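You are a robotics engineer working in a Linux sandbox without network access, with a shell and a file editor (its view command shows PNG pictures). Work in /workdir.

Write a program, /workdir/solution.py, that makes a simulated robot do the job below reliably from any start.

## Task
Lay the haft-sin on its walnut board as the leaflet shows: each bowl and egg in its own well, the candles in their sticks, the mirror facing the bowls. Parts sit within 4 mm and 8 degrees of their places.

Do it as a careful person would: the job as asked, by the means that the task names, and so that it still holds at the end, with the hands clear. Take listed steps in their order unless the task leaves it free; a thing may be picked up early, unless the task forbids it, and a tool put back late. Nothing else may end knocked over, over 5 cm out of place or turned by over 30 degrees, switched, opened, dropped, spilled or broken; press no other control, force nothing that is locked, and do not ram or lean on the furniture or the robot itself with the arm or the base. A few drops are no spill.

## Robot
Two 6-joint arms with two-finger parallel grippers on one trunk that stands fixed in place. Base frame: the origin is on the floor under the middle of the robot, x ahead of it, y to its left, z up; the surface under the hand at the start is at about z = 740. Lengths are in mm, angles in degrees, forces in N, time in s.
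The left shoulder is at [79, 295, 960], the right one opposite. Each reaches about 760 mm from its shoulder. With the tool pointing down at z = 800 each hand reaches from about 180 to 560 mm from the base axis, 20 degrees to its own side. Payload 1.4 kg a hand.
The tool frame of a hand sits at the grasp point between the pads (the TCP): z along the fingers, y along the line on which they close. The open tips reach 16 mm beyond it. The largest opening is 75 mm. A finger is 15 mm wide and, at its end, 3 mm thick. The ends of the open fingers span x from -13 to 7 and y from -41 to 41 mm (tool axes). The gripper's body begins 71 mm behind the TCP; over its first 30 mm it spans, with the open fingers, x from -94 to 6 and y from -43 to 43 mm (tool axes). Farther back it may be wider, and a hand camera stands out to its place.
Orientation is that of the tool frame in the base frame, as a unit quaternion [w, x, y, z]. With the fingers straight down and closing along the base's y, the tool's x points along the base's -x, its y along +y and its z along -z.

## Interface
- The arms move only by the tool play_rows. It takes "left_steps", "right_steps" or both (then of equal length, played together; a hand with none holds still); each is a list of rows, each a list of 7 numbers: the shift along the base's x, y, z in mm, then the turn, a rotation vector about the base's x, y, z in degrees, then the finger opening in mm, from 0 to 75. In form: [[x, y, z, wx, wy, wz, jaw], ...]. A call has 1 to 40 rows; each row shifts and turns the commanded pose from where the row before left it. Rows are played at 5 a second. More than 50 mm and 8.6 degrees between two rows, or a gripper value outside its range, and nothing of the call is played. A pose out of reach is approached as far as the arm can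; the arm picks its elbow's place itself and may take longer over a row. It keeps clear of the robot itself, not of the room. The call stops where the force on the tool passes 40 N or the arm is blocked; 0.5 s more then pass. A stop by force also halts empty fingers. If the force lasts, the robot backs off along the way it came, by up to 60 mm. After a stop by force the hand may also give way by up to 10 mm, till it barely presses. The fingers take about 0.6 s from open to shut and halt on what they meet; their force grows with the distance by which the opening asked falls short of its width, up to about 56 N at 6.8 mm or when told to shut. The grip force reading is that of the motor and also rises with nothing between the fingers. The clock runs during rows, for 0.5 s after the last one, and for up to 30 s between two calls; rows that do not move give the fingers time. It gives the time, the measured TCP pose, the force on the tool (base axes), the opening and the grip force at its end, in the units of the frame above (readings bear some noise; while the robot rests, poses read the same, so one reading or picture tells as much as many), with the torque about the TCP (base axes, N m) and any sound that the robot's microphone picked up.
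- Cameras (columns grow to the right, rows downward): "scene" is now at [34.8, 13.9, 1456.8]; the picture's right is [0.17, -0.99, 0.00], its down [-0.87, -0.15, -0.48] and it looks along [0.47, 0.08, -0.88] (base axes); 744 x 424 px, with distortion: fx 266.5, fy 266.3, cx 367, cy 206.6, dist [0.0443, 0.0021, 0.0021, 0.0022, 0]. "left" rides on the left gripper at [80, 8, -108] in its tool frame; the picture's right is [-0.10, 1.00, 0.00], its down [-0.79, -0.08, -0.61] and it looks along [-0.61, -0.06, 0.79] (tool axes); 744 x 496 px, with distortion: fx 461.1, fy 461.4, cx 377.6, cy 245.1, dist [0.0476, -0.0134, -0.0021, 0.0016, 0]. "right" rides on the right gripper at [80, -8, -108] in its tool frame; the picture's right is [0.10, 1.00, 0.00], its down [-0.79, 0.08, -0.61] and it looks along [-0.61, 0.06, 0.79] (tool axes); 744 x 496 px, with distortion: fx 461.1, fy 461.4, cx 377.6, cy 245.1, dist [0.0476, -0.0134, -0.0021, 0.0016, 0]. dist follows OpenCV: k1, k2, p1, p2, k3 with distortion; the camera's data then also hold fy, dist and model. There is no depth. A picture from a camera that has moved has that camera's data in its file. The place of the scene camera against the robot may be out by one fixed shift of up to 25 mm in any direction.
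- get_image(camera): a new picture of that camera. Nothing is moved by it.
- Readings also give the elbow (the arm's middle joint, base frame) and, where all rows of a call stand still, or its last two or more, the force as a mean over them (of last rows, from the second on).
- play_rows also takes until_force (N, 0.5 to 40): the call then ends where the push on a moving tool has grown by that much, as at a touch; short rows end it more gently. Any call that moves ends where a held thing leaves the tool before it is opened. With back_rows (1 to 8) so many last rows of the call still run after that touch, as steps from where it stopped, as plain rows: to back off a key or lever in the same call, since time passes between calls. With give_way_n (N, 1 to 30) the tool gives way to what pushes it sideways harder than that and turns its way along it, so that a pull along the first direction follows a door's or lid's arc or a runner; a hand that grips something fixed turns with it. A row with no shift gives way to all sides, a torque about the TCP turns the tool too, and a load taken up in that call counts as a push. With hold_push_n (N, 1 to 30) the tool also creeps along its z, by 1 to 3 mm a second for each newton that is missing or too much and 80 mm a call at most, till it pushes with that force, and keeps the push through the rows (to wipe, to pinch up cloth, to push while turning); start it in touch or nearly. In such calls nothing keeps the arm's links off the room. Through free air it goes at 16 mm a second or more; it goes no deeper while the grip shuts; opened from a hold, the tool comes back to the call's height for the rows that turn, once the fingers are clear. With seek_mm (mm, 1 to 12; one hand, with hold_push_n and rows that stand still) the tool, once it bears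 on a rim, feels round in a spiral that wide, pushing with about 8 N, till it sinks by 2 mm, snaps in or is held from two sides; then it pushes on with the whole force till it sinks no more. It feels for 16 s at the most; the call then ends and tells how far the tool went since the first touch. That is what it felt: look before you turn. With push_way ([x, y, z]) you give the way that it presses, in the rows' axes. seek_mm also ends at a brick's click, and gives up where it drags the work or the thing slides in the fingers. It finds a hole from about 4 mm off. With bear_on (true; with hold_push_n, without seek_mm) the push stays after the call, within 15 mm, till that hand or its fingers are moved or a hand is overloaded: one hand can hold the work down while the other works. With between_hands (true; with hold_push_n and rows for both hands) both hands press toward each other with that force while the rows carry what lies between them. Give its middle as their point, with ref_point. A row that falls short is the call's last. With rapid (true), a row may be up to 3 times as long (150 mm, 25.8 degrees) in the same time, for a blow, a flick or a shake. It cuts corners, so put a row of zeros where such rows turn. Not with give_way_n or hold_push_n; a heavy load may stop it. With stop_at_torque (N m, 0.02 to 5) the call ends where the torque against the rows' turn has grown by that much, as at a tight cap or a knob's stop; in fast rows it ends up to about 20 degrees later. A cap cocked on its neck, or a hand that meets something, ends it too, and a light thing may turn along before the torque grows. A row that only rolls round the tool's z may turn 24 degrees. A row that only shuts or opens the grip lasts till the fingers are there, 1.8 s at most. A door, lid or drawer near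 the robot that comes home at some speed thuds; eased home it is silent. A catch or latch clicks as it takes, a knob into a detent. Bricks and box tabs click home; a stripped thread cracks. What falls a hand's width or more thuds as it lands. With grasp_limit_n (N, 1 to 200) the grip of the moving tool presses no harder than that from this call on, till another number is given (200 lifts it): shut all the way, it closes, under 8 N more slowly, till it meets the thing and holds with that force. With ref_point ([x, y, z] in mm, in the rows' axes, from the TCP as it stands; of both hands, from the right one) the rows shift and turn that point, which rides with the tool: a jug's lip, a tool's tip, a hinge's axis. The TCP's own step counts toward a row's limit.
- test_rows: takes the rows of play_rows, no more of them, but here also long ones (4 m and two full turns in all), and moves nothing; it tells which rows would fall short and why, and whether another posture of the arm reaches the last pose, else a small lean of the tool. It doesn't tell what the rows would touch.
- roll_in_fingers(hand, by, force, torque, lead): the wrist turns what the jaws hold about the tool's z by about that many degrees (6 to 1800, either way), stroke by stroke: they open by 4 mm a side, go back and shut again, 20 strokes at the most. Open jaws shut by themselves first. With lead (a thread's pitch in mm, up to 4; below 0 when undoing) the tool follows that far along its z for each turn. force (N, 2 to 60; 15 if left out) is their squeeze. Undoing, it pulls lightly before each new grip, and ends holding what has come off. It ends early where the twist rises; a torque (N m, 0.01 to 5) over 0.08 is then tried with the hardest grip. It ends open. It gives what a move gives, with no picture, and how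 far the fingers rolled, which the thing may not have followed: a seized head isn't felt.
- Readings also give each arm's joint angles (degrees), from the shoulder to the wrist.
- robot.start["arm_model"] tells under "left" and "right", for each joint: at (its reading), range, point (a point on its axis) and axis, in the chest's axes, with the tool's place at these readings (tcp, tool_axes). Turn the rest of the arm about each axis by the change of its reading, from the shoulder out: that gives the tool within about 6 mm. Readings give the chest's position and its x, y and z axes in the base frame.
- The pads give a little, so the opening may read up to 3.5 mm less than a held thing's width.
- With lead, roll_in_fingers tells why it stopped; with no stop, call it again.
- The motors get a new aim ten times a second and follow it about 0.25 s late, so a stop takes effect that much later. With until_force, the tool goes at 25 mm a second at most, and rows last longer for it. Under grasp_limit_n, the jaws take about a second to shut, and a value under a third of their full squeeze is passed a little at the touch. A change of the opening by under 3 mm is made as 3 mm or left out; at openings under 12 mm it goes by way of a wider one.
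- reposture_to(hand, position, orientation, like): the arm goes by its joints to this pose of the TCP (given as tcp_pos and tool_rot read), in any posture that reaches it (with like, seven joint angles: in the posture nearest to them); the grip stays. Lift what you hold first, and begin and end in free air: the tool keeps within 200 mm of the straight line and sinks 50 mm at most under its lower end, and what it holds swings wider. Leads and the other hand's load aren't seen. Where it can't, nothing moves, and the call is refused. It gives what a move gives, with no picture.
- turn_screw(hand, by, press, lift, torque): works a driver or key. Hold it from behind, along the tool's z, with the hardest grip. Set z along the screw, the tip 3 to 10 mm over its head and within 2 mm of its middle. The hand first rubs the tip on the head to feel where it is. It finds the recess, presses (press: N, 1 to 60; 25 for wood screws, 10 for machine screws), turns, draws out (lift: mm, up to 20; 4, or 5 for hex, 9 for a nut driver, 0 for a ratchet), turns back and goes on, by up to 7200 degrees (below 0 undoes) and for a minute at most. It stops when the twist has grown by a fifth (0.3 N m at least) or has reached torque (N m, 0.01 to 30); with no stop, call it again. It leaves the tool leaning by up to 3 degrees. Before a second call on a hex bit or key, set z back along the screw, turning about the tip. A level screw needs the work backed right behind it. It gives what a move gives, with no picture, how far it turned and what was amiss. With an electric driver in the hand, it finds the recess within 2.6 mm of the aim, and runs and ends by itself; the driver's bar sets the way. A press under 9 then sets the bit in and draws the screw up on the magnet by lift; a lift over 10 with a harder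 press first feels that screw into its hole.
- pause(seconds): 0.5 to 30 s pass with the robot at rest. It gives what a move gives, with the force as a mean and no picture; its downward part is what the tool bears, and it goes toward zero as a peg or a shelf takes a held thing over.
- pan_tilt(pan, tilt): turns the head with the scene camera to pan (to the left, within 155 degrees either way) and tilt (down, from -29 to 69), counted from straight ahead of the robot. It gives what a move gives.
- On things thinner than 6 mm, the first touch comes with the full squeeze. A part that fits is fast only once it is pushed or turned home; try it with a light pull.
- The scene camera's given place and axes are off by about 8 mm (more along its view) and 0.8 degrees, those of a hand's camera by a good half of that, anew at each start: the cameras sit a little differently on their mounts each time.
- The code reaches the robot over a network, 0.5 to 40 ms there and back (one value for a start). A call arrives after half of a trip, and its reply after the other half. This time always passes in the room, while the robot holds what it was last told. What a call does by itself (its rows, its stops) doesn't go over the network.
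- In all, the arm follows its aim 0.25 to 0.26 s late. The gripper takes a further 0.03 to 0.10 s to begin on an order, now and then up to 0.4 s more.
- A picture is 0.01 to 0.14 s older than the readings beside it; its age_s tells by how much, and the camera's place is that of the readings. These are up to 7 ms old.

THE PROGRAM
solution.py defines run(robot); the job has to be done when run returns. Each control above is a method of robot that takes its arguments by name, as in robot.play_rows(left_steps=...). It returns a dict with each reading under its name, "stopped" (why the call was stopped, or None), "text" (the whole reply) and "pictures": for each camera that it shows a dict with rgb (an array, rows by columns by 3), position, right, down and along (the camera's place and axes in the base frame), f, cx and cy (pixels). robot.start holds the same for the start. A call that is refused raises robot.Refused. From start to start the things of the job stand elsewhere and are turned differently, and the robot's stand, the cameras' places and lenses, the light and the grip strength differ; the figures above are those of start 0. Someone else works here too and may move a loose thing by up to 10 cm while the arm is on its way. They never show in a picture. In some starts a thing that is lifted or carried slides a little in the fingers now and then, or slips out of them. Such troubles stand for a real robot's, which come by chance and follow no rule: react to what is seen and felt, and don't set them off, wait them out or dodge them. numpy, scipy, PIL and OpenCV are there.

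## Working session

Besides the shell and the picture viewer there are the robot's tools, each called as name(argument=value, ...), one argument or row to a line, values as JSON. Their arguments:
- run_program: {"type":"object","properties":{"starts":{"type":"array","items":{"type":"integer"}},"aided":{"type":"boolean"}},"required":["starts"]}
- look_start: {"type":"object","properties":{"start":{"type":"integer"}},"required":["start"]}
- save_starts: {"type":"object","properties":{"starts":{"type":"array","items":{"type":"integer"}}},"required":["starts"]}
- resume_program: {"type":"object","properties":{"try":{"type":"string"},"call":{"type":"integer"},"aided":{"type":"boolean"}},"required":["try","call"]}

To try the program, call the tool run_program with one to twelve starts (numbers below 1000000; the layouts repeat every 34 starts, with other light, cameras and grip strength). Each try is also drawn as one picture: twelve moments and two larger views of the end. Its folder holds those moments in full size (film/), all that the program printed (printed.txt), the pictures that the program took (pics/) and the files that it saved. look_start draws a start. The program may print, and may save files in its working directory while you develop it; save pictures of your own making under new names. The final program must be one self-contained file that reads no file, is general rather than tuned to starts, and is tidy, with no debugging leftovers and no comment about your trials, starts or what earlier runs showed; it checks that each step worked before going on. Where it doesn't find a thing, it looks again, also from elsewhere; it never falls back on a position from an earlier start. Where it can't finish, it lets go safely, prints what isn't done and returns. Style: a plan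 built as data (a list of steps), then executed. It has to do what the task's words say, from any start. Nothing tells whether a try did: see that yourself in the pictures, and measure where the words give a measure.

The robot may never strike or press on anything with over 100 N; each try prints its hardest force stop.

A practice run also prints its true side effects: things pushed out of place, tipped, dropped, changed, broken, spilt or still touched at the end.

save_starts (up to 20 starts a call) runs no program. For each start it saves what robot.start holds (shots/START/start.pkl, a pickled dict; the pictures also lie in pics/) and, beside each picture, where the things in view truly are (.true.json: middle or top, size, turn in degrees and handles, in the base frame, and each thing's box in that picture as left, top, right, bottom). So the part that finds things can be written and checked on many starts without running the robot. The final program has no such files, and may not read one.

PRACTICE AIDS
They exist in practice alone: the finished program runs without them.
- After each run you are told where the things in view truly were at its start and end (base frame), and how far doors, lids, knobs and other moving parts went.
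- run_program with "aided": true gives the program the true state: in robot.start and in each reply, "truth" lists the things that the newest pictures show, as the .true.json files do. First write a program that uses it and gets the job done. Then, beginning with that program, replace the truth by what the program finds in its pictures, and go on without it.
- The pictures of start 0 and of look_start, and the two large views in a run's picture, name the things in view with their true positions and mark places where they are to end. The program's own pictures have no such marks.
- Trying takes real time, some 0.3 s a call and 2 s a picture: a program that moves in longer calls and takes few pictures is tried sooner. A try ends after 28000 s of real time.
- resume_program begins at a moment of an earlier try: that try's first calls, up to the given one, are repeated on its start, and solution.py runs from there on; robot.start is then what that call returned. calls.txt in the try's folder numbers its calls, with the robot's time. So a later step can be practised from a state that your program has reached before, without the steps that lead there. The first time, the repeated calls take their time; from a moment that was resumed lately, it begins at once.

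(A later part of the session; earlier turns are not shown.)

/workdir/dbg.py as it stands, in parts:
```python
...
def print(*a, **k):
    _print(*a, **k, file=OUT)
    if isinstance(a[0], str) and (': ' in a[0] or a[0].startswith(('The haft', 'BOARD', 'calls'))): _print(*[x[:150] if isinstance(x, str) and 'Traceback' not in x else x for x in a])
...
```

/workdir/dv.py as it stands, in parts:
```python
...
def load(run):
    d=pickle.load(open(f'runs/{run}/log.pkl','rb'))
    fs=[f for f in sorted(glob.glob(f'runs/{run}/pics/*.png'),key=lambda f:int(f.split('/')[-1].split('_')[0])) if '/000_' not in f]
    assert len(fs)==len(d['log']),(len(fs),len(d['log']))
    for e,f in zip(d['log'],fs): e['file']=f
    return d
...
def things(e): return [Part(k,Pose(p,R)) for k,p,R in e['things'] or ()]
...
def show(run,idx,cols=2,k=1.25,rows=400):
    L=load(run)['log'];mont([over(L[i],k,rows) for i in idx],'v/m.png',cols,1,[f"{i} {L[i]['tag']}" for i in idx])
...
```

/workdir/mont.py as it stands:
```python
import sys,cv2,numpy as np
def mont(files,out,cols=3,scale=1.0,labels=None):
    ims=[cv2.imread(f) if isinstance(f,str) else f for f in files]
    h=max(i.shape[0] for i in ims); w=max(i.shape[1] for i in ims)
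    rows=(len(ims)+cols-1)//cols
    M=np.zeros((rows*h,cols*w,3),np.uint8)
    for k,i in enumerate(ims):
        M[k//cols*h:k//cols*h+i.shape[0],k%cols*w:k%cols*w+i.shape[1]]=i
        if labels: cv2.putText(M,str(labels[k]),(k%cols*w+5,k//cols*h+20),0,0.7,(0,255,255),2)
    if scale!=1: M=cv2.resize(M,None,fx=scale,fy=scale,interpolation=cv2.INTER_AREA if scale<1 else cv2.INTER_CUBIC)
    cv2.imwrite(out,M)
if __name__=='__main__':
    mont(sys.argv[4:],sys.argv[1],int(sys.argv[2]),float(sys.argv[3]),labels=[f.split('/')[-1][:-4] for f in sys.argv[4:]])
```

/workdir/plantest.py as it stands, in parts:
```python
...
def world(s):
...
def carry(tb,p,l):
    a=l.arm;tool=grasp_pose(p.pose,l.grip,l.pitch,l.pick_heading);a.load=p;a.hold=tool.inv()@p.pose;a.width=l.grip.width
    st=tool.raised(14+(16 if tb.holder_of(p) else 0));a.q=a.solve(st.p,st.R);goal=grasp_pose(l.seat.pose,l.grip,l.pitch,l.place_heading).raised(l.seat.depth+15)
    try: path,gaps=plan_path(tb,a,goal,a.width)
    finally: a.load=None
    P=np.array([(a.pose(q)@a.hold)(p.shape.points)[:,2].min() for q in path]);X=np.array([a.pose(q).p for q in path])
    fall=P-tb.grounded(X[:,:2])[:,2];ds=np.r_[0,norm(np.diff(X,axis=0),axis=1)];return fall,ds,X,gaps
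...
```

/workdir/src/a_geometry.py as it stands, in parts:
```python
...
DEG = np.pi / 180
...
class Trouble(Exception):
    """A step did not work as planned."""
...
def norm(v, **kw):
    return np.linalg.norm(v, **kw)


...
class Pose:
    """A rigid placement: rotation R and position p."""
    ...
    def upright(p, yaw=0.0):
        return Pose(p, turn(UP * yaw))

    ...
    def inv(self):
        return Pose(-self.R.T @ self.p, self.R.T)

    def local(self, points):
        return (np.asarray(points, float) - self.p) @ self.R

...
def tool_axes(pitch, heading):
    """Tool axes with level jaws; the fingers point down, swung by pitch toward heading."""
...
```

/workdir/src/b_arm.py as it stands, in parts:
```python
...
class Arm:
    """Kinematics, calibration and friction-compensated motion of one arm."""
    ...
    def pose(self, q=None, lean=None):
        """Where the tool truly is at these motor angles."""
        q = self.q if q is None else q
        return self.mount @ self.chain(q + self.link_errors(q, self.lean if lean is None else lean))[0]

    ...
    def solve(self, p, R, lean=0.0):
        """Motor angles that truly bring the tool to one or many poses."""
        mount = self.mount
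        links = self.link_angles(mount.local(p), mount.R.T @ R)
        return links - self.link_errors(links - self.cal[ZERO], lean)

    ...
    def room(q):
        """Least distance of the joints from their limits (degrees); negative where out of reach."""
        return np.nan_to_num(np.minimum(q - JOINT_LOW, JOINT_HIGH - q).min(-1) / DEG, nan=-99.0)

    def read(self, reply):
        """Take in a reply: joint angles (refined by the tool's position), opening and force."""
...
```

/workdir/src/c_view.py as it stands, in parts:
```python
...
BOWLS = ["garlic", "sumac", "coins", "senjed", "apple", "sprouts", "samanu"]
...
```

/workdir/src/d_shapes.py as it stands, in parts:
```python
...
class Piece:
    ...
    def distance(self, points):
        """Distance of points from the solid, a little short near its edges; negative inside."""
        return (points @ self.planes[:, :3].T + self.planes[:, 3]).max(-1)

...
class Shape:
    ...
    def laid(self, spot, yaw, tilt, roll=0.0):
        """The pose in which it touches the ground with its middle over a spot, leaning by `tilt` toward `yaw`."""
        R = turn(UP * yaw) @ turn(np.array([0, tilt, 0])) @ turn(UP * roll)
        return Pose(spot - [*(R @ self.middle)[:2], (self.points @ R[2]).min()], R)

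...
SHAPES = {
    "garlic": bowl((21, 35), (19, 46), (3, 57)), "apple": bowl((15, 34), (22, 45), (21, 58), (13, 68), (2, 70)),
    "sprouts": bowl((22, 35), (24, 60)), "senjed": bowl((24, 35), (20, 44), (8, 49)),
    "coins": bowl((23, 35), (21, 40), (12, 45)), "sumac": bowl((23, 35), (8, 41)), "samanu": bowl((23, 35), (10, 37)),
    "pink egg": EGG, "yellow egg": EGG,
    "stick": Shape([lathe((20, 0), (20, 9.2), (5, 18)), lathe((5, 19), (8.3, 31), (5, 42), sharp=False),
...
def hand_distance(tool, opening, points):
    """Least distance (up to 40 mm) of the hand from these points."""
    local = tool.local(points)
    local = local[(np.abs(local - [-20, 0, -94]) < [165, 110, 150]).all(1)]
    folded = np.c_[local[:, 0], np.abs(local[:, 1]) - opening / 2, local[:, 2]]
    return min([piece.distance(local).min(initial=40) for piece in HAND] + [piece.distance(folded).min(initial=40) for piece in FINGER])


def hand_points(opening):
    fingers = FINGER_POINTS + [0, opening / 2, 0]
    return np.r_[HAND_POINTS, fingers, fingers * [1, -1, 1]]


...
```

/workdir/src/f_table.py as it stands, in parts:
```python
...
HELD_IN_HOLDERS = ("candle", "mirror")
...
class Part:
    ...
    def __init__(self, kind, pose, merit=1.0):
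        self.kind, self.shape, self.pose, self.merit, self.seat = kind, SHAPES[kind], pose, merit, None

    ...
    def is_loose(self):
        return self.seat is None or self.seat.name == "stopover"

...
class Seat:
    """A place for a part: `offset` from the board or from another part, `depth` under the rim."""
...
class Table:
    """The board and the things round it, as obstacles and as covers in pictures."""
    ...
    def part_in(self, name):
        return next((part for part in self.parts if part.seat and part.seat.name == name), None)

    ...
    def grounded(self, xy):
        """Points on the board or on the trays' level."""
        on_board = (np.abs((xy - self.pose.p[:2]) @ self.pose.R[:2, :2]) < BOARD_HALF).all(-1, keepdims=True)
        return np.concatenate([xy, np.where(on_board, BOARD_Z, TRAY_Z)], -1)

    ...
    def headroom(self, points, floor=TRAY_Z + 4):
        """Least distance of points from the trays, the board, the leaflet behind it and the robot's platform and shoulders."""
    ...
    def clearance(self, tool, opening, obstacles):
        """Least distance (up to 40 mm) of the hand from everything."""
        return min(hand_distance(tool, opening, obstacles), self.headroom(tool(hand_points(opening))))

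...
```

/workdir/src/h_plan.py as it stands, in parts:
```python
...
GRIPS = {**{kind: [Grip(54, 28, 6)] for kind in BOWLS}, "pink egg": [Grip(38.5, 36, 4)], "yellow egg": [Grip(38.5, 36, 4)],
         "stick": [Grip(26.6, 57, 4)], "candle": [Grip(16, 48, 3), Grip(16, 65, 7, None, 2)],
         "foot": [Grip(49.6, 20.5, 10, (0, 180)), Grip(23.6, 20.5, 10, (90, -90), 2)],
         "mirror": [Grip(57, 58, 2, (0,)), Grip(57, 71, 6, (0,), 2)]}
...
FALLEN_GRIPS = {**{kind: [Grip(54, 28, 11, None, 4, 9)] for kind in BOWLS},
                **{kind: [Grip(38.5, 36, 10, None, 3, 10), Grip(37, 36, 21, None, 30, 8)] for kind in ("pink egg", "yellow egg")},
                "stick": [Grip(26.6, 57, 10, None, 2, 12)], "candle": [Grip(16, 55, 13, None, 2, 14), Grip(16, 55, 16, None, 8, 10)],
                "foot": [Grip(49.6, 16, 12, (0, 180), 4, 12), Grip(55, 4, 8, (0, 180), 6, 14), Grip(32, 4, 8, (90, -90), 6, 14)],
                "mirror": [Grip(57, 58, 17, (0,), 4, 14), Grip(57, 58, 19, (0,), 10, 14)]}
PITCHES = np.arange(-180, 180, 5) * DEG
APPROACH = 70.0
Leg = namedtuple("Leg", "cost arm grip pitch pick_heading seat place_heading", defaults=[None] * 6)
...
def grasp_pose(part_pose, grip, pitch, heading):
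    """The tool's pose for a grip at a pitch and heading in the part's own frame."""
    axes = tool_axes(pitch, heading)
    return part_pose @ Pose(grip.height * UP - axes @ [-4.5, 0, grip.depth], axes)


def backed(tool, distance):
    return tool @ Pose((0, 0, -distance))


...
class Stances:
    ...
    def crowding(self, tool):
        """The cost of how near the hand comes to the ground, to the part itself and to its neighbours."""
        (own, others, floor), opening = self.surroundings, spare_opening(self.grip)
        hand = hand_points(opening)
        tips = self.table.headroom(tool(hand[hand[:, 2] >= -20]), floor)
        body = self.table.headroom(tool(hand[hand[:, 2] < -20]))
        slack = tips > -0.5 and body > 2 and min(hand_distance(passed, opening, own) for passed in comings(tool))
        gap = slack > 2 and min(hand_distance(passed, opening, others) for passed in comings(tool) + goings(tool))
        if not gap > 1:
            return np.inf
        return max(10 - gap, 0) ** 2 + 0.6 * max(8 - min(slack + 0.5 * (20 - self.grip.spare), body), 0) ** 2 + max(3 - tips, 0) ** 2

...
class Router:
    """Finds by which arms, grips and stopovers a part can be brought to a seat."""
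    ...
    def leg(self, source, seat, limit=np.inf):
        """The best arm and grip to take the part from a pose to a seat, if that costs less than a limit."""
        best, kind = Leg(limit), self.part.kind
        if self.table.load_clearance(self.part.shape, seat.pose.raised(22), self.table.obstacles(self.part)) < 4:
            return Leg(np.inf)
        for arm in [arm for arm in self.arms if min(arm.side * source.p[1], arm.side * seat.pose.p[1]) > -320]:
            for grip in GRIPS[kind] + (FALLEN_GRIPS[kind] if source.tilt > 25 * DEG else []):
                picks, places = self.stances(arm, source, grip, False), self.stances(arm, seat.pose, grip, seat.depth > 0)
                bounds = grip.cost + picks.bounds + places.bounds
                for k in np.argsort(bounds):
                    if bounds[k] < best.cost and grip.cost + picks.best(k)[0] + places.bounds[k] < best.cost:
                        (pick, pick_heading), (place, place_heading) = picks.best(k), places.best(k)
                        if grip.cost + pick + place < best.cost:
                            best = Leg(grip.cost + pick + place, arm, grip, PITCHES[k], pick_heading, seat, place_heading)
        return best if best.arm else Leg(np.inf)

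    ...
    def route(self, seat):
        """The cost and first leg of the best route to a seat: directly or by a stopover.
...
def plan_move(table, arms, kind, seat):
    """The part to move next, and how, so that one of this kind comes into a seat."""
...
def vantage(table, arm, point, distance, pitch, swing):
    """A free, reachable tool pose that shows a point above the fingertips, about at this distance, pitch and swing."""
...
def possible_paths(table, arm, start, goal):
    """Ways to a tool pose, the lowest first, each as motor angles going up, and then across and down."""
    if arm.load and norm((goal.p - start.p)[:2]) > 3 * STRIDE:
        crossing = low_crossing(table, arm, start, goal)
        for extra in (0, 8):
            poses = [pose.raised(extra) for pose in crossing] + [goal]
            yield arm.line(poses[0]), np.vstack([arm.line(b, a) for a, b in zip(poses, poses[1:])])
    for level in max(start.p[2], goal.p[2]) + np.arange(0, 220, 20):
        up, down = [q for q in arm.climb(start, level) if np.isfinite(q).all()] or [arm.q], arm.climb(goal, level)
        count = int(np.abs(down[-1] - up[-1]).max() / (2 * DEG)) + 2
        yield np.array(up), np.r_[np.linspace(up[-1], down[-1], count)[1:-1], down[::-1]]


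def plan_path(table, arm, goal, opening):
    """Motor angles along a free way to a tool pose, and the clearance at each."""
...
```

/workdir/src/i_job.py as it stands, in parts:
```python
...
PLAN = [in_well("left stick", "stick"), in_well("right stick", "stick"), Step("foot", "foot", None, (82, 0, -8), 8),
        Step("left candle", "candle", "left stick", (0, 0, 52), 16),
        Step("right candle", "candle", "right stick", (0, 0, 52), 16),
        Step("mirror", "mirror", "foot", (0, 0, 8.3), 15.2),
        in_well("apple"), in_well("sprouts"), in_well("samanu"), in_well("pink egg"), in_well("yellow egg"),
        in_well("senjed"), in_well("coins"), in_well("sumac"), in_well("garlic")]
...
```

```bash
cd /workdir; for r in 110 102; do echo "-- $r"; grep -n "^==\|: \|FOUND\|STOP\|SOUND" runs/021_start$r/log.txt | sed 's/Grip(width=//; s/height=//; s/depth=//; s/headings=//; s/cost=//; s/spare=//' | cut -c1-150 | awk -F: '{k=$2$3} k!=p{print} {p=k}' | head -70; done
```

```text
-- 110
65:== left stick stick right 25 26.6, 57, 4, None, 0, 20) left stick 0 0
71:DROP:  stick [  36.3 -212.3   70.8] -15
72:left stick: dropped on purpose; trying again
76:FOUND stick [  74.9 -256.3   -5.2] 94.5544692543475 0.813015873015873
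81:FOUND stick [  73.3 -256.4   -2.5] 94.52757861416347 0.7172727272727273
82:== left stick stick right 25 26.6, 57, 4, None, 0, 20) left stick 0 0
109:right stick: the stick can't be reached
110:== foot foot right 15 49.6, 20.5, 10, (0, 180), 0, 20) foot 0 2
116:DROP:  foot [ -14.1 -257.2    5.9] -15
117:foot: dropped on purpose; trying again
121:FOUND foot [ -16.  -258.    -4.2] 2.1833154658582363 0.8215165876777251
125:FOUND foot [ -15.  -257.9   -6.2] 0.0 0.8653846153846154
126:== foot foot right 10 49.6, 20.5, 10, (0, 180), 0, 20) foot 0 1
164:== left candle candle right 25 16, 48, 3, None, 0, 20) left candle 0 1
214:right candle: the right stick isn't in place
215:== mirror mirror right 15 57, 58, 2, (0,), 0, 20) mirror 0 1
221:DROP:  mirror [  31.4 -307.1   17.5] -15
222:mirror: dropped on purpose; trying again
243:mirror: the mirror can't be reached
244:== apple apple left 25 54, 28, 6, None, 0, 20) apple 0 3
269:== sprouts sprouts left 15 54, 28, 6, None, 0, 20) sprouts 0 0
300:== samanu samanu left 15 54, 28, 6, None, 0, 20) samanu 0 1
306:DROP:  samanu [-66.5  95.7  23.8] 0
307:samanu: dropped on purpose; trying again
312:FOUND samanu [-70.4  92.3  18.5] 0.0 0.8009965071390729
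318:FOUND samanu [-70.8  92.7  18.5] 0.0 0.8933484905400432
319:== samanu samanu left 15 54, 28, 6, None, 0, 20) samanu 0 0
352:== pink egg pink egg right 20 38.5, 36, 4, None, 0, 20) pink egg 0 1
358:DROP:  pink egg [ -3.6 145.7  19.9] 15
359:pink egg: dropped on purpose; trying again
364:FOUND pink egg [ -3.6 147.8  34.6] 12.991795393917412 0.824393063583815
369:FOUND pink egg [ -4.9 148.8  31.5] 0.0 0.7946058091286307
370:== pink egg pink egg right 20 38.5, 36, 4, None, 0, 20) pink egg 0 1
395:== yellow egg yellow egg right 5 38.5, 36, 4, None, 0, 20) yellow egg 0 1
401:DROP:  yellow egg [ -23.3 -184.6   30.3] -15
402:yellow egg: dropped on purpose; trying again
406:FOUND yellow egg [ -11.2 -227.1    4. ] 108.42409008064669 0.8956451612903227
410:FOUND yellow egg [ -10.2 -227.     2.5] 108.53063759788809 0.899758551307847
411:== yellow egg yellow egg right -90 38.5, 36, 4, None, 0, 20) stopover 90 7
434:FOUND yellow egg [ -11.3 -376.8   -2.2] 80.85081884618577 0.8935714285714287
438:FOUND yellow egg [ -14.  -375.4    2.6] 80.37692080564074 0.865512104283054
439:== yellow egg yellow egg right -45 38.5, 36, 4, None, 0, 20) stopover 12 13
440:yellow egg: there is no free way; trying again
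444:FOUND yellow egg [ -11.  -376.6   -1.9] 81.09477053444513 0.8956451612903227
448:FOUND yellow egg [ -12.2 -376.2    0.3] 80.8302657778665 0.8561793372319688
449:== yellow egg yellow egg right -45 38.5, 36, 4, None, 0, 20) stopover 12 13
450:yellow egg: there is no free way; trying again
454:FOUND yellow egg [ -12.6 -376.2    0.5] 80.64060398284784 0.890191570881226
458:FOUND yellow egg [ -12.6 -376.     0.8] 80.79047616476957 0.8568241965973535
459:== yellow egg yellow egg right -45 38.5, 36, 4, None, 0, 20) stopover 12 13
460:yellow egg: there is no free way; trying again
464:FOUND yellow egg [ -11.2 -376.5   -1.9] 81.00223333586143 0.8905703422053233
468:FOUND yellow egg [ -12.5 -376.1    0.5] 80.73414251063235 0.8574664107485606
469:== yellow egg yellow egg right -45 38.5, 36, 4, None, 0, 20) stopover 12 13
470:yellow egg: there is no free way; trying again
474:FOUND yellow egg [ -13.9 -376.     2.4] 80.23752221709117 0.8871698113207547
478:FOUND yellow egg [ -12.1 -376.2   -0. ] 80.9248282910053 0.8647104247104247
479:== yellow egg yellow egg right -45 38.5, 36, 4, None, 0, 20) stopover 12 15
480:yellow egg: there is no free way; trying again
484:FOUND yellow egg [ -12.  -376.3   -0.3] 80.71131655773571 0.8760000000000001
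488:FOUND yellow egg [ -12.1 -376.1    0.2] 80.7898472686746 0.861455938697318
489:== yellow egg yellow egg right -45 38.5, 36, 4, None, 0, 20) stopover 12 13
490:yellow egg: there is no free way; trying again
494:FOUND yellow egg [ -12.5 -376.3    0.8] 80.63512763655235 0.8827480916030535
498:FOUND yellow egg [ -11.8 -376.3   -0. ] 80.97682525023193 0.8674809160305343
499:== yellow egg yellow egg right -45 38.5, 36, 4, None, 0, 20) stopover 12 13
500:yellow egg: there is no free way; trying again
504:FOUND yellow egg [ -11.5 -376.4   -1.1] 80.94695326251248 0.8981749049429657
508:FOUND yellow egg [ -12.  -376.5   -0.6] 80.89142630982853 0.8809523809523809
509:== yellow egg yellow egg right -45 38.5, 36, 4, None, 0, 20) stopover 12 13
-- 102
63:== left stick stick left 25 26.6, 57, 4, None, 0, 20) left stick 0 0
91:== right stick stick right 20 26.6, 57, 4, None, 0, 20) right stick 0 0
97:DROP:  stick [  -7.3 -304.2   25.8] -15
98:right stick: dropped on purpose; trying again
103:FOUND stick [ -39.4 -361.    -1.9] 95.71715715422707 0.7574603174603174
108:FOUND stick [ -39.6 -361.    -1.2] 96.23172585361827 0.7299159663865546
109:== right stick pink egg right 15 38.5, 36, 4, None, 0, 20) stopover 0 0
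112:right stick: the pink egg isn't where it was; trying again
117:right stick: there is no free way
118:== foot pink egg right 25 38.5, 36, 4, None, 0, 20) stopover 0 2
121:foot: the pink egg isn't where it was; trying again
126:foot: there is no free way
127:== left candle candle left 35 16, 48, 3, None, 0, 20) left candle 0 2
176:right candle: the right stick isn't in place
177:mirror: the foot isn't in place
178:== apple apple left 20 54, 28, 6, None, 0, 20) apple 0 2
184:DROP:  apple [ 3.1 79.9 14.6] 0
185:apple: dropped on purpose; trying again
191:FOUND apple [26.4 70.2 25. ] 45.65354827651278 0.7896218534898579
198:FOUND apple [24.3 70.9 28.9] 45.175821409610414 0.6249850070405353
199:== apple apple left 55 54, 28, 11, None, 4, 9) apple 0 16
224:== sprouts sprouts left 15 54, 28, 6, None, 0, 20) sprouts 0 0
255:== samanu samanu left 20 54, 28, 6, None, 0, 20) samanu 0 1
288:== pink egg pink egg right 15 38.5, 36, 4, None, 0, 20) stopover 0 0
291:pink egg: the pink egg isn't where it was; trying again
296:pink egg: there is no free way
297:== yellow egg yellow egg right 15 38.5, 36, 4, None, 0, 20) yellow egg 0 0
324:== senjed senjed left 15 54, 28, 6, None, 0, 20) senjed 0 0
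355:== coins coins left 15 54, 28, 6, None, 0, 20) coins 0 0
383:== sumac sumac left 15 54, 28, 6, None, 0, 20) sumac 0 0
409:== garlic garlic left 20 54, 28, 6, None, 0, 20) garlic 0 0
412:garlic: the garlic isn't where it was; trying again
417:FOUND garlic [-27.2 294.   12.1] 1.0401418845863153 0.7248476842484192
423:FOUND garlic [-25.8 294.6  10.5] 0.0 0.7866839676373406
424:== garlic garlic left 20 54, 28, 6, None, 0, 20) garlic 0 0
467:right stick: the stick can't be reached
468:== foot foot right 40 23.6, 20.5, 10, (90, -90), 2, 20) foot 0 53
506:right candle: the right stick isn't in place
507:== mirror mirror right 45 57, 58, 2, (0,), 0, 20) mirror 0 5
513:DROP:  mirror [ 81.3 -37.7  30.6] -30
514:mirror: dropped on purpose; trying again
521:FOUND mirror [ 83.5 -40.6  57. ] 0.0 0.8994252873563219
528:FOUND mirror [ 83. -41.  57.] 0.0 0.8908355795148248
529:== mirror mirror left 15 57, 58, 2, (0,), 0, 20) mirror 0 1
575:== pink egg pink egg left 40 38.5, 36, 4, None, 0, 20) pink egg 0 14
578:pink egg: the pink egg isn't where it was; trying again
583:pink egg: there is no free way
601:== right stick pink egg right 15 38.5, 36, 4, None, 0, 20) stopover 0 0
604:right stick: the pink egg isn't where it was; trying again
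609:right stick: there is no free way
610:right candle: the right stick isn't in place
611:== pink egg pink egg left 40 38.5, 36, 4, None, 0, 20) pink egg 0 14
614:pink egg: the pink egg isn't where it was; trying again
619:pink egg: there is no free way
636:Not done: right stick, right candle, pink egg
```

View /workdir/runs/021_start110/film.png

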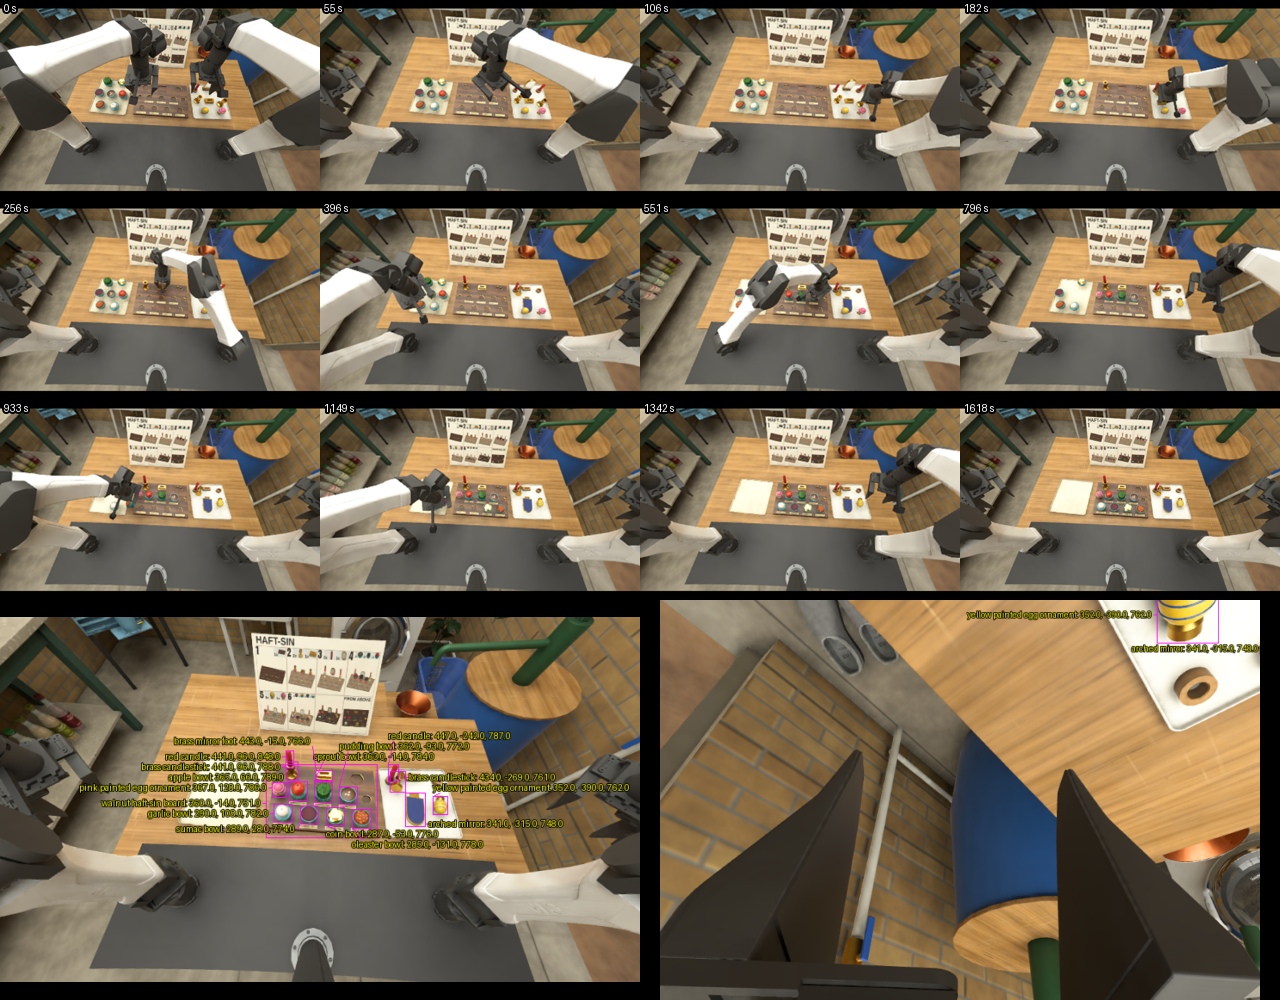

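```bash
cd /workdir; export OMP_NUM_THREADS=1; sed -n 222,243p runs/021_start110/log.txt | cut -c1-130; sed -n 109,117p runs/021_start102/log.txt; sed -n 411,440p runs/021_start110/log.txt | cut -c1-120
cat > rp.py <<'E'
from dv import *
def state(run,i):
    d=load(run);L=d['log'];e=L[i]
    class Rb: start=d['start']
    A=[Arm(Rb,h) for h in('left','right')];tb=Table(Pose(*e['board']))
    for t in things(e): (tb.holders if 'holder' in t.kind else tb.parts).append(t)
    first=things(L[21]);tb.vacated=[t.pose for t in first if t.kind not in HELD_IN_HOLDERS and 'holder' not in t.kind and all(norm(u.pose.p-t.pose.p)>20 for u in tb.parts)]
    for t in tb.parts:
        if t.pose.tilt<.1 and abs(t.pose.p[2]-762)>4 and t.pose.p[2]>750: t.seat=Seat(t.kind,tb,tb.pose.inv()@t.pose,8)
    a=A[e['cam']=='right'];tool=Pose(*e['tool']);a.q=a.solve(tool.p,tool.R);a.width=e['width']
    return tb,A,a,L
E
```

```text
mirror: dropped on purpose; trying again
#52 c223 look_at  [-0.4  0.1 -0.1] [-0.   0.1 -0. ] 174.0
#53 c225 look_at  [-0.3 -0.1  0.1] [-0.   0.1 -0.1] 86.0
#54 c227 look_at  [-0.   0.7 -0.1] [-0.1  0.1  0.1] 320.0
#55 c229 look_at  [-0.2 -0.  -0.2] [-0.   0.1 -0. ] 289.0
#56 c231 look_at  [0.4 0.3 0. ] [-0.1  0.  -0.1] 129.0
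#57 c233 look_at  [0.2 0.3 0.1] [-0.  -0.1 -0.1] 235.0
#58 c235 look_at  [-0.3  0.1  0.2] [ 0.  0. -0.] 144.0
#59 c237 look_at  [-0.   0.2  0. ] [-0.   0.  -0.1] 122.0
#60 c239 look_at  [-0.2  0.1  0. ] [ 0.   0.1 -0.1] 29.0
#61 c241 look_at  [-0.3 -0.7  0.2] [-0.   0.1  0.1] 585.0
#62 c243 look_at  [0.1 0.1 0.3] [ 0.  -0.   0.1] 484.0
#63 c246 look_at  [-0.9 -0.7  0.5] [-0.2  0.1  0. ] 203.0
#64 c248 look_at  [-0.2  0.2  0.3] [-0.1  0.   0. ] 88.0
#65 c250 look_at  [ 0.1 -0.4  0. ] [-0.  -0.   0.1] 79.0
#66 c252 look_at  [-0.3 -0.   0. ] [-0.   0.1  0.1] 41.0
#67 c254 look_at  [-0.2  0.1 -0.2] [ 0.1  0.1 -0. ] 522.0
#68 c256 look_at  [-0.4 -0.1  0.6] [-0.  -0.1  0. ] 515.0
fallen mirror [ 132.7 -528.5   49.6] [160.4  -5.2  78.8] 0.11 0.59 1.0 127.67
fallen mirror [ 343.8 -509.    53.6] [ 73.5  89.2 -39.9] 0.1 0.73 1.0 111.77
stock garlic:0.87 foot:0.86 pink egg:0.83 stick:0.79 yellow egg:0.79 stick:0.78 candle:0.78 sumac:0.77 candle:0.77 coins:0.74 appl
mirror: the mirror can't be reached
== right stick pink egg right 15 Grip(width=38.5, height=36, depth=4, headings=None, cost=0, spare=20) stopover 0 0
#31 c98 pick pink egg [-0.2  0.3 -0. ] [-0.   0.2 -0.1] 120.0
refit pink egg [13.2 -7.6  0. ] [-0.  0.  0.] 0.21
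right stick: the pink egg isn't where it was; trying again
#32 c101 look_at  [ 0.8  0.2 -0.2] [-0.  -0.2 -0. ] 175.0
candidate pink egg [-162.9 -181.9  -17.5] [ 0. -0.  0.] 0.37 0.45 1.0
#33 c103 look_at  [-0.   0.1  0.1] [ 0.   0.1 -0. ] 67.0
candidate pink egg [-162.9 -181.9  -17.5] [ 0. -0.  0.] 0.37 0.45 1.0
right stick: there is no free way
== yellow egg yellow egg right -90 Grip(width=38.5, height=36, depth=4, headings=None, cost=0, spare=20) stopover 90 7
#107 c437 pick yellow egg [ 0.3 -0.2  0.2] [ 0.1  0.  -0. ] 233.0
refit yellow egg [-0.7  0.4  0.5] [ 0.4 -0.4  1. ] 0.98
grasp yellow egg [-0.4 -1.1  1.2] [ 0.3 -0.2  1. ] 1.27 36.6
#108 c442 pick yellow egg [-0.8 -0.3 -0.3] [-0. -0. -0.] 66.0
gripped yellow egg [-0.7  1.1 -1. ] [-0.7 -2.1 -0.5] 0.42
#109 c445 aim yellow egg
hold yellow egg [-0.4  0.1 -0.4] [-0.  -1.   0.2] 0.33
hold+ yellow egg [-1.2  1.1 14. ] [ 0.1 21.9  0.8] 0.78
aim stopover [-1.2  1.5 -2.3] [15.8 16.  -0.4] 11.68
#110 c448 aim yellow egg
hold yellow egg [-0.1 -1.4 -1.3] [ 0.5 -1.2  1.2] 0.81
aim stopover [-5.5 -1.7 11. ] [-0.7 -0.2 -1.4] 13.55
#111 c452 aim yellow egg
hold yellow egg [-0.1 -1.3 -1.7] [ 0.4 -1.4  1.2] 0.78
hold+ yellow egg [-0.1 -2.  -1.4] [ 0.8 -1.1  2. ] 0.83
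aim stopover [0.3 0.2 4.1] [ 0.2 -0.6  1.9] 2.86
  lower  [ 5.3 -0.   7.9] [ 0.2 -1.8  2. ] 7.83 -3.8 1.1 12.2
  press  [ 4.9 -0.1  7.5] [ 0.2 -1.9  1.3] 9.64 -3.0 0.6 13.0
  press  [ 4.8 -0.4  7. ] [ 0.3 -1.9  0.8] 11.7 -3.6 -0.8 14.6
#112 c460 look_at  [-0.1  0.4  0.1] [ 0.1 -0.1 -0.1] 155.0
candidate yellow egg [ -36.8 -365.3  -18.5] [-0. -0. -0.] 0.39 0.49 1.0
fallen yellow egg [  18.7 -385.1   -7.3] [-108.7   15.   127.7] 0.21 0.95 1.0 80.85
FOUND yellow egg [ -11.3 -376.8   -2.2] 80.85081884618577 0.8935714285714287
#113 c462 look_at 
candidate yellow egg [ -32.  -366.   -15.3] [-0. -0. -0.] 0.53 0.42 1.0
fallen yellow egg [  15.9 -383.9   -2.7] [-107.1   11.9  125.8] 0.26 0.93 1.0 80.38
FOUND yellow egg [ -14.  -375.4    2.6] 80.37692080564074 0.865512104283054
== yellow egg yellow egg right -45 Grip(width=38.5, height=36, depth=4, headings=None, cost=0, spare=20) stopover 12 13
yellow egg: there is no free way; trying again
```

```bash
cd /workdir; export OMP_NUM_THREADS=1; cat > t.py <<'E'
from rp import *
show('021_start110',[107,108,109,111],2,.9,496)
def why(tb,arm,goal,op):
    obstacles=tb.obstacles(arm.load);start=arm.pose()
    print('start',start.p,'goal',goal.p,'clear',tb.clearance(start,op,obstacles),tb.clearance(goal,op,obstacles),'q',arm.q/DEG,arm.solve(goal.p,goal.R)/DEG)
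    for up,on in possible_paths(tb,arm,start,goal):
        g=[(tb.clearance(arm.pose(q),op,obstacles),k) for k,q in enumerate(on)];m,k=min(g);t=arm.pose(on[k]);P=t(hand_points(op))
        print(len(up),len(on),'room',arm.room(on).min().round(1),'gap',round(m,1),k,t.p,'things',round(hand_distance(t,op,obstacles)),'head',round(tb.headroom(P)), 'top',arm.pose(up[-1]).p[2].round())
tb,A,a,L=state('021_start102',33);p=[t for t in tb.parts if t.kind=='pink egg'][0];spot=tb.grounded(p.pose.p[:2])
goal=vantage(tb,a,spot,300,20*DEG/DEG,30);why(tb,a,goal,75)
tb,A,a,L=state('021_start110',115);p=[t for t in tb.parts if t.kind=='yellow egg'][0];print(p.pose.p,p.pose.R[:,2])
c,leg=Router(tb,A,p).route(Seat('y',tb,Pose((4,-143,-8)),8));print(c,leg.pitch/DEG,leg.grip,leg.seat.pose.p,leg.seat.pose.tilt/DEG)
goal=backed(grasp_pose(p.pose,leg.grip,leg.pitch,leg.pick_heading),70);why(tb,a,goal,75);why(tb,a,goal,58)
E
python3 t.py
```

```text
start [ 262.29 -242.96  863.18] goal [ 244.17 -320.9   889.47] clear 28.355362014350817 35.9405872967056 q [ 18.06 -15.52 143.65  34.61 101.7   35.75] [ -9.92 -23.94 142.39  46.06  75.8  -43.93]
3 41 room 32.6 gap -21.3 22 [ 245.2  -292.05  889.01] things 40 head -21 top 889.0
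5 42 room 32.6 gap -21.3 22 [ 245.21 -292.05  909.01] things 40 head -21 top 909.0
6 43 room 31.8 gap -21.3 22 [ 245.23 -292.05  929.  ] things 40 head -21 top 929.0
7 45 room 27.1 gap -21.3 22 [ 245.24 -292.05  949.  ] things 40 head -21 top 949.0
9 46 room 22.6 gap -21.2 22 [ 245.26 -292.05  968.99] things 40 head -21 top 969.0
10 47 room 18.2 gap -21.2 22 [ 245.27 -292.05  988.99] things 40 head -21 top 989.0
11 49 room 14.0 gap -21.2 22 [ 245.28 -292.05 1008.99] things 40 head -21 top 1009.0
13 50 room 9.8 gap -21.2 22 [ 245.29 -292.05 1028.98] things 40 head -21 top 1029.0
14 51 room 5.6 gap -21.2 22 [ 245.3  -292.05 1048.98] things 40 head -21 top 1049.0
15 52 room 4.3 gap -21.3 22 [ 245.26 -292.05 1061.12] things 40 head -21 top 1069.0
16 52 room 4.2 gap -9.3 23 [ 257.02 -293.39 1066.3 ] things 40 head -9 top 1075.0
[ 384.78 -387.04  759.29] [-0.95  0.27  0.17]
38.0405544530805 -40.0 Grip(width=38.5, height=36, depth=4, headings=None, cost=0, spare=20) [ 298.13 -268.53  746.39] 11.999999999999986
start [ 293.67 -315.54  889.92] goal [ 302.2  -359.77  818.61] clear 40.0 -17.59771253251796 q [ -1.41 -12.46 134.79  40.38 102.42  37.12] [ -9.11 -13.46 163.99 -11.77  97.5    1.32]
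2 23 room 11.0 gap -17.7 22 [ 302.04 -359.74  818.49] things 34 head -18 top 890.0
3 25 room 11.0 gap -17.7 24 [ 302.04 -359.74  818.49] things 34 head -18 top 910.0
4 26 room 11.0 gap -17.7 25 [ 302.04 -359.74  818.49] things 34 head -18 top 930.0
6 27 room 11.0 gap -17.7 26 [ 302.04 -359.74  818.49] things 34 head -18 top 950.0
7 29 room 11.0 gap -17.7 28 [ 302.04 -359.74  818.49] things 34 head -18 top 970.0
8 30 room 11.0 gap -17.7 29 [ 302.04 -359.74  818.49] things 34 head -18 top 990.0
10 31 room 11.0 gap -17.7 30 [ 302.04 -359.74  818.49] things 34 head -18 top 1010.0
11 33 room 11.0 gap -17.7 32 [ 302.04 -359.74  818.49] things 34 head -18 top 1030.0
12 34 room 11.0 gap -17.7 33 [ 302.04 -359.74  818.49] things 34 head -18 top 1050.0
13 35 room 7.4 gap -17.7 34 [ 302.04 -359.74  818.49] things 34 head -18 top 1070.0
14 37 room 5.9 gap -17.7 36 [ 302.04 -359.74  818.49] things 34 head -18 top 1076.0
start [ 293.67 -315.54  889.92] goal [ 302.2  -359.77  818.61] clear 40.0 -17.59771253251796 q [ -1.41 -12.46 134.79  40.38 102.42  37.12] [ -9.11 -13.46 163.99 -11.77  97.5    1.32]
2 23 room 11.0 gap -17.7 22 [ 302.04 -359.74  818.49] things 34 head -18 top 890.0
3 25 room 11.0 gap -17.7 24 [ 302.04 -359.74  818.49] things 34 head -18 top 910.0
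4 26 room 11.0 gap -17.7 25 [ 302.04 -359.74  818.49] things 34 head -18 top 930.0
6 27 room 11.0 gap -17.7 26 [ 302.04 -359.74  818.49] things 34 head -18 top 950.0
7 29 room 11.0 gap -17.7 28 [ 302.04 -359.74  818.49] things 34 head -18 top 970.0
8 30 room 11.0 gap -17.7 29 [ 302.04 -359.74  818.49] things 34 head -18 top 990.0
10 31 room 11.0 gap -17.7 30 [ 302.04 -359.74  818.49] things 34 head -18 top 1010.0
11 33 room 11.0 gap -17.7 32 [ 302.04 -359.74  818.49] things 34 head -18 top 1030.0
12 34 room 11.0 gap -17.7 33 [ 302.04 -359.74  818.49] things 34 head -18 top 1050.0
13 35 room 7.4 gap -17.7 34 [ 302.04 -359.74  818.49] things 34 head -18 top 1070.0
14 37 room 5.9 gap -17.7 36 [ 302.04 -359.74  818.49] things 34 head -18 top 1076.0
```

View /workdir/v/m.png

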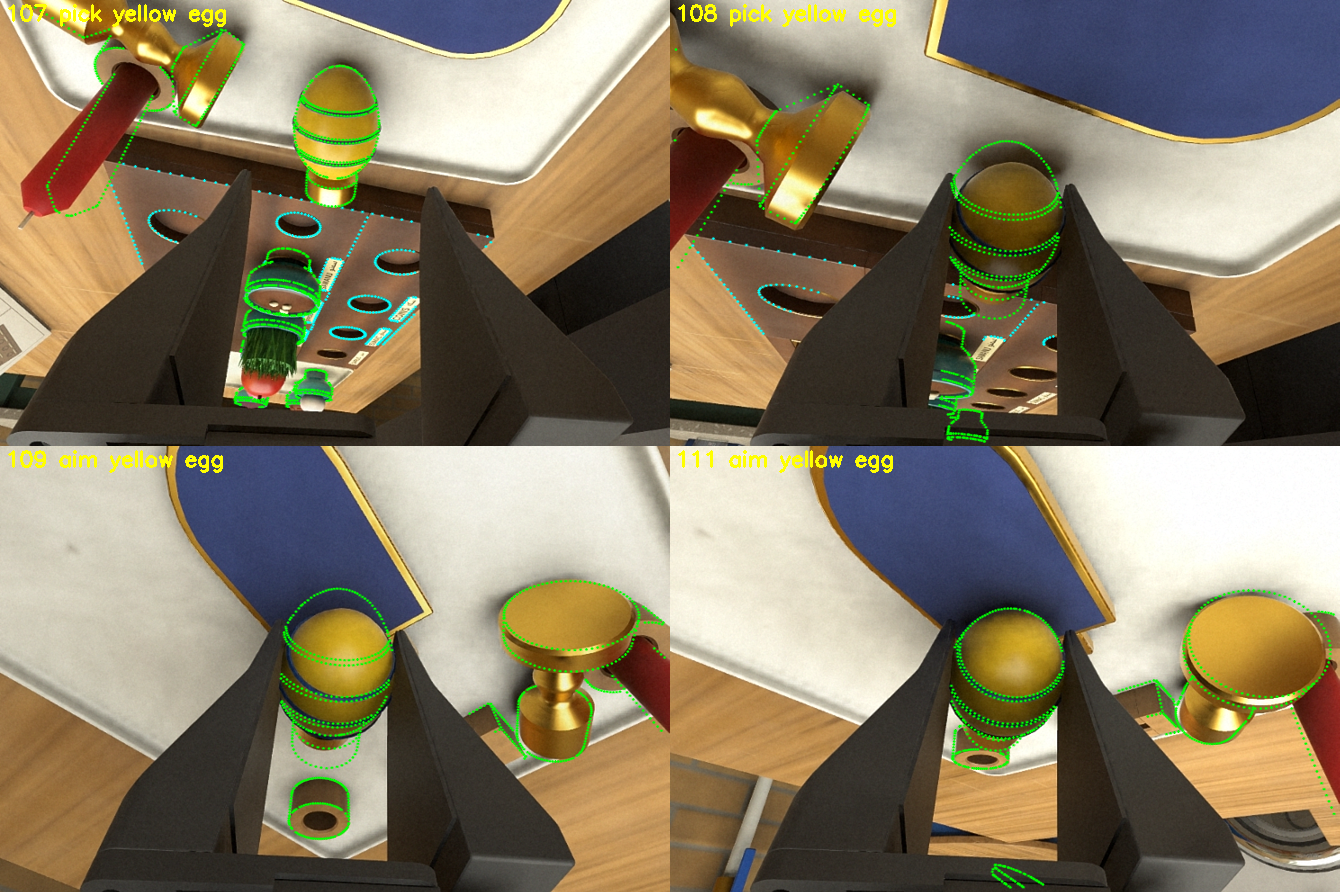

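```bash
cd /workdir; export OMP_NUM_THREADS=1; cat > ed.py <<'E'
def sub(f,a,b):
    f='src/'+f;s=open(f).read(); assert s.count(a)==1,(f,a,s.count(a)); open(f,'w').write(s.replace(a,b))
def cut(f,a,b,new):
    f='src/'+f;s=open(f).read(); i=s.index(a); j=s.index(b,i); open(f,'w').write(s[:i]+new+s[j:])
E
python3 - <<'E'
from ed import *
f='h_plan.py'
sub(f,"body = self.table.headroom(tool(hand[hand[:, 2] < -20]))","body = min(self.table.headroom(passed(hand[hand[:, 2] < -20])) for passed in (tool, backed(tool, APPROACH + 5)))")
sub(f,'''        count = int(np.abs(down[-1] - up[-1]).max() / (2 * DEG)) + 2
        yield np.array(up), np.r_[np.linspace(up[-1], down[-1], count)[1:-1], down[::-1]]
''','''        count = int(np.abs(down[-1] - up[-1]).max() / (2 * DEG)) + 2
        across, bulge = np.linspace(up[-1], down[-1], count), np.sin(np.linspace(0, np.pi, count))[:, None]
        for outward in (0, 1):
            yield np.array(up), np.r_[(across + outward * bulge * np.array([0, 14, -16, 2, 0, 0]) * DEG)[1:-1], down[::-1]]
''')
sub(f,'''                bounds = grip.cost + picks.bounds + places.bounds
                for k in np.argsort(bounds):
                    if bounds[k] < best.cost and grip.cost + picks.best(k)[0] + places.bounds[k] < best.cost:
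                        (pick, pick_heading), (place, place_heading) = picks.best(k), places.best(k)
                        if grip.cost + pick + place < best.cost:
                            best = Leg(grip.cost + pick + place, arm, grip, PITCHES[k], pick_heading, seat, place_heading)
''','''                tolls = grip.cost + sum((6 * (np.abs(PITCHES - failed.pitch) < 7 * DEG) for failed in self.part.failed_legs
                                         if failed.arm is arm and failed.grip == grip), 0 * PITCHES)
                bounds = tolls + picks.bounds + places.bounds
                for k in np.argsort(bounds):
                    if bounds[k] < best.cost and tolls[k] + picks.best(k)[0] + places.bounds[k] < best.cost:
                        (pick, pick_heading), (place, place_heading) = picks.best(k), places.best(k)
                        if tolls[k] + pick + place < best.cost:
                            best = Leg(tolls[k] + pick + place, arm, grip, PITCHES[k], pick_heading, seat, place_heading)
''')
sub('f_table.py',"self.kind, self.shape, self.pose, self.merit, self.seat = kind, SHAPES[kind], pose, merit, None",
"self.kind, self.shape, self.pose, self.merit = kind, SHAPES[kind], pose, merit\n        self.seat, self.failed_legs = None, []")
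E
cat > falltest.py <<'E'
from plantest import *
import copy as cp
TILTS={'egg':[(80,0)],'stick':[(95,0)],'candle':[(90,0)],'foot':[(90,0),(100,0),(90,90),(180,0)],'mirror':[(90,0),(90,180)],'bowl':[(45,0),(95,0),(95,0),(160,0)]}
def sort_of(k): return 'bowl' if k in BOWLS else 'egg' if 'egg' in k else k
def rest(tb,p,seat):
    P=seat.pose
    if P.tilt>45*DEG:
        yaw=np.arctan2(P.R[1,2],P.R[0,2]);t={'egg':80,'stick':95,'bowl':95}.get(sort_of(p.kind))
        return P if t is None else p.shape.laid(tb.grounded(P(p.shape.middle)[:2]),yaw,t*DEG)
    if P.tilt>.01: return Pose.upright(tb.grounded(P.p[:2]),P.yaw)
    return P
def solve(tb,A,st,seat,o,check=True):
    for n in range(7):
        p,l=plan_move(tb,A,st.kind,seat);o.append(f"{p.kind[:3]}:{l.arm.name[0]}{l.pitch/DEG:.0f}/{l.grip.height:.0f},{l.grip.depth:.0f}>{l.seat.name[:4]}{l.seat.pose.tilt/DEG:.0f}({l.cost:.0f})")
        if check:
            a=l.arm;g=Pose([330,300*a.side,950],tool_axes(0,0));a.q=a.solve(g.p,g.R);a.width=75
            try: plan_path(tb,a,backed(grasp_pose(p.pose,l.grip,l.pitch,l.pick_heading),70),75);carry(tb,p,l)
            except Trouble as e: o.append('PATH');p.failed_legs.append(l);continue
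        if p.pose.p[2]<749 and p.kind not in HELD_IN_HOLDERS and p.pose.tilt<.1: tb.vacated.append(p.pose)
        p.pose,p.seat=rest(tb,p,l.seat),l.seat
        if tb.part_in(st.name): return p,l
    raise Trouble('loop')
if __name__=='__main__':
  S=defaultdict(list) if 0 else {};only=sys.argv[3:]
  for s in range(int(sys.argv[1]),34,int(sys.argv[2])):
    tb,A=world(s);rng=np.random.default_rng(s)
    for st in PLAN:
        base=tb if st.base is None else tb.part_in(st.base)
        if base is None: continue
        seat=Seat(st.name,base,Pose(st.offset),st.depth);before={id(p):(p.pose,p.seat) for p in tb.parts};vac=list(tb.vacated)
        try: p,l=solve(tb,A,st,seat,[],False)
        except Trouble: continue
        after={id(q):(q.pose,q.seat) for q in tb.parts};vac2=list(tb.vacated);src=before[id(p)][0].p;k=sort_of(st.kind)
        for rep in range((2 if k in('mirror','foot') else 1)*(not only or k in only)*(k!='bowl' or rng.random()<.5)):
            p.seat=None
            for _ in range(200):
                xy=(src+(seat.pose.p-src)*rng.random())[:2]+rng.normal(0,30,2);t,r=TILTS[k][rng.integers(len(TILTS[k]))]
                P=p.shape.laid(tb.grounded(xy),rng.uniform(0,2*np.pi),t*DEG,r*DEG);X=P(p.shape.skin)
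                if (X[:,2]-tb.grounded(X[:,:2])[:,2]).min()>-1 and min(q.distance(P.local(tb.obstacles(p))).min() for q in p.shape.pieces)>0: break
            p.pose=P;o=[];t0=time.time();hidden=[q for q in tb.parts if q is not p and q.kind==p.kind and q.is_loose()]
            for q in hidden: q.kind='x'+q.kind;GRIPS[q.kind]=GRIPS[p.kind];FALLEN_GRIPS[q.kind]=[]
            try: solve(tb,A,st,seat,o);ok=1
            except Trouble as e: ok=0;o.append(str(e))
            for q in hidden: q.kind=p.kind
            S.setdefault(k,[]).append(ok)
            if not ok or only: print(s,st.name,'OK' if ok else 'FAIL',tb.pose.local(P(p.shape.middle)).round(),t,r,round(np.arctan2(P.R[1,2],P.R[0,2])/DEG),*o,f'{time.time()-t0:.0f}s',flush=True)
            for q in tb.parts: q.pose,q.seat=after[id(q)];q.failed_legs=[]
            tb.vacated=list(vac2)
  print({k:f'{sum(v)}/{len(v)}' for k,v in S.items()})
E
(timeout 560 python3 falltest.py 0 5 > v/p0.txt 2>&1 &); timeout 560 python3 falltest.py 2 5 > v/p1.txt 2>&1; sleep 10; cat v/p0.txt v/p1.txt | cut -c1-200
```

```text
0 left candle FAIL [110. -96.   8.] 90 0 141 the candle can't be reached 4s
0 mirror FAIL [37.  8.  4.] 90 180 89 the mirror can't be reached 1s
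0 mirror FAIL [ 167. -291.  -14.] 90 0 179 the mirror can't be reached 0s
5 right candle FAIL [  61. -356.  -10.] 90 0 7 the candle can't be reached 3s
5 mirror FAIL [ 154. -218.  -14.] 90 180 -114 the mirror can't be reached 1s
5 mirror FAIL [ 164. -160.  -14.] 90 0 -64 the mirror can't be reached 0s
10 right stick FAIL [  40. -265.   -0.] 95 0 -24 the stick can't be reached 3s
10 foot FAIL [  56. -277.   10.] 90 90 -58 the foot can't be reached 3s
10 mirror FAIL [  77. -163.    4.] 90 0 167 the mirror can't be reached 0s
10 mirror FAIL [ 163. -215.  -14.] 90 0 51 the mirror can't be reached 0s
15 right stick FAIL [  22. -240.   -0.] 95 0 -40 the stick can't be reached 3s
15 mirror FAIL [  26. -102.    4.] 90 0 -85 the mirror can't be reached 0s
20 mirror FAIL [ 13. -45.   4.] 90 180 -149 the mirror can't be reached 1s
20 mirror FAIL [ 14. -75.   4.] 90 180 -59 the mirror can't be reached 1s
25 mirror FAIL [ 121. -287.  -14.] 90 180 95 the mirror can't be reached 1s
25 mirror FAIL [ 14. -36.   4.] 90 0 153 the mirror can't be reached 0s
2 foot FAIL [  51. -146.   16.] 90 0 115 the foot can't be reached 3s
2 right candle FAIL [  72. -356.  -10.] 90 0 -60 the candle can't be reached 4s
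2 mirror FAIL [ 14. -19.   4.] 90 0 -22 the mirror can't be reached 0s
2 mirror FAIL [ 110. -157.    4.] 90 0 25 the mirror can't be reached 0s
7 left candle FAIL [  25. -184.  -10.] 90 0 13 the candle can't be reached 3s
7 mirror FAIL [ 101. -167.    4.] 90 0 -140 the mirror can't be reached 0s
7 mirror FAIL [ -2. -99.   4.] 90 180 -173 the mirror can't be reached 1s
12 mirror FAIL [ 162. -178.  -14.] 90 180 109 the mirror can't be reached 0s
12 mirror FAIL [  25. -145.    4.] 90 0 -50 the mirror can't be reached 0s
12 samanu FAIL [ 53. 233.   7.] 160 0 -85 the samanu can't be reached 3s
17 mirror FAIL [ 113. -167.    4.] 90 0 -113 the mirror can't be reached 0s
17 mirror FAIL [  59. -160.    4.] 90 0 -5 the mirror can't be reached 0s
22 mirror FAIL [ 104. -168.    4.] 90 180 -1 the mirror can't be reached 0s
22 mirror FAIL [  99. -165.    4.] 90 180 175 the mirror can't be reached 1s
27 right candle FAIL [ 158. -260.  -10.] 90 0 15 the candle can't be reached 3s
27 mirror FAIL [174. -60. -14.] 90 180 -155 the mirror can't be reached 0s
27 mirror FAIL [150. -93. -14.] 90 0 95 the mirror can't be reached 0s
32 foot FAIL [  29. -123.   16.] 90 0 -67 the foot can't be reached 3s
32 mirror FAIL [ 183. -107.  -14.] 90 0 30 the mirror can't be reached 0s
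32 mirror FAIL [ 150. -224.  -14.] 90 180 -50 the mirror can't be reached 0s
{'stick': '14/14', 'foot': '12/14', 'candle': '11/14', 'mirror': '0/14', 'bowl': '23/24', 'egg': '14/14'}
```

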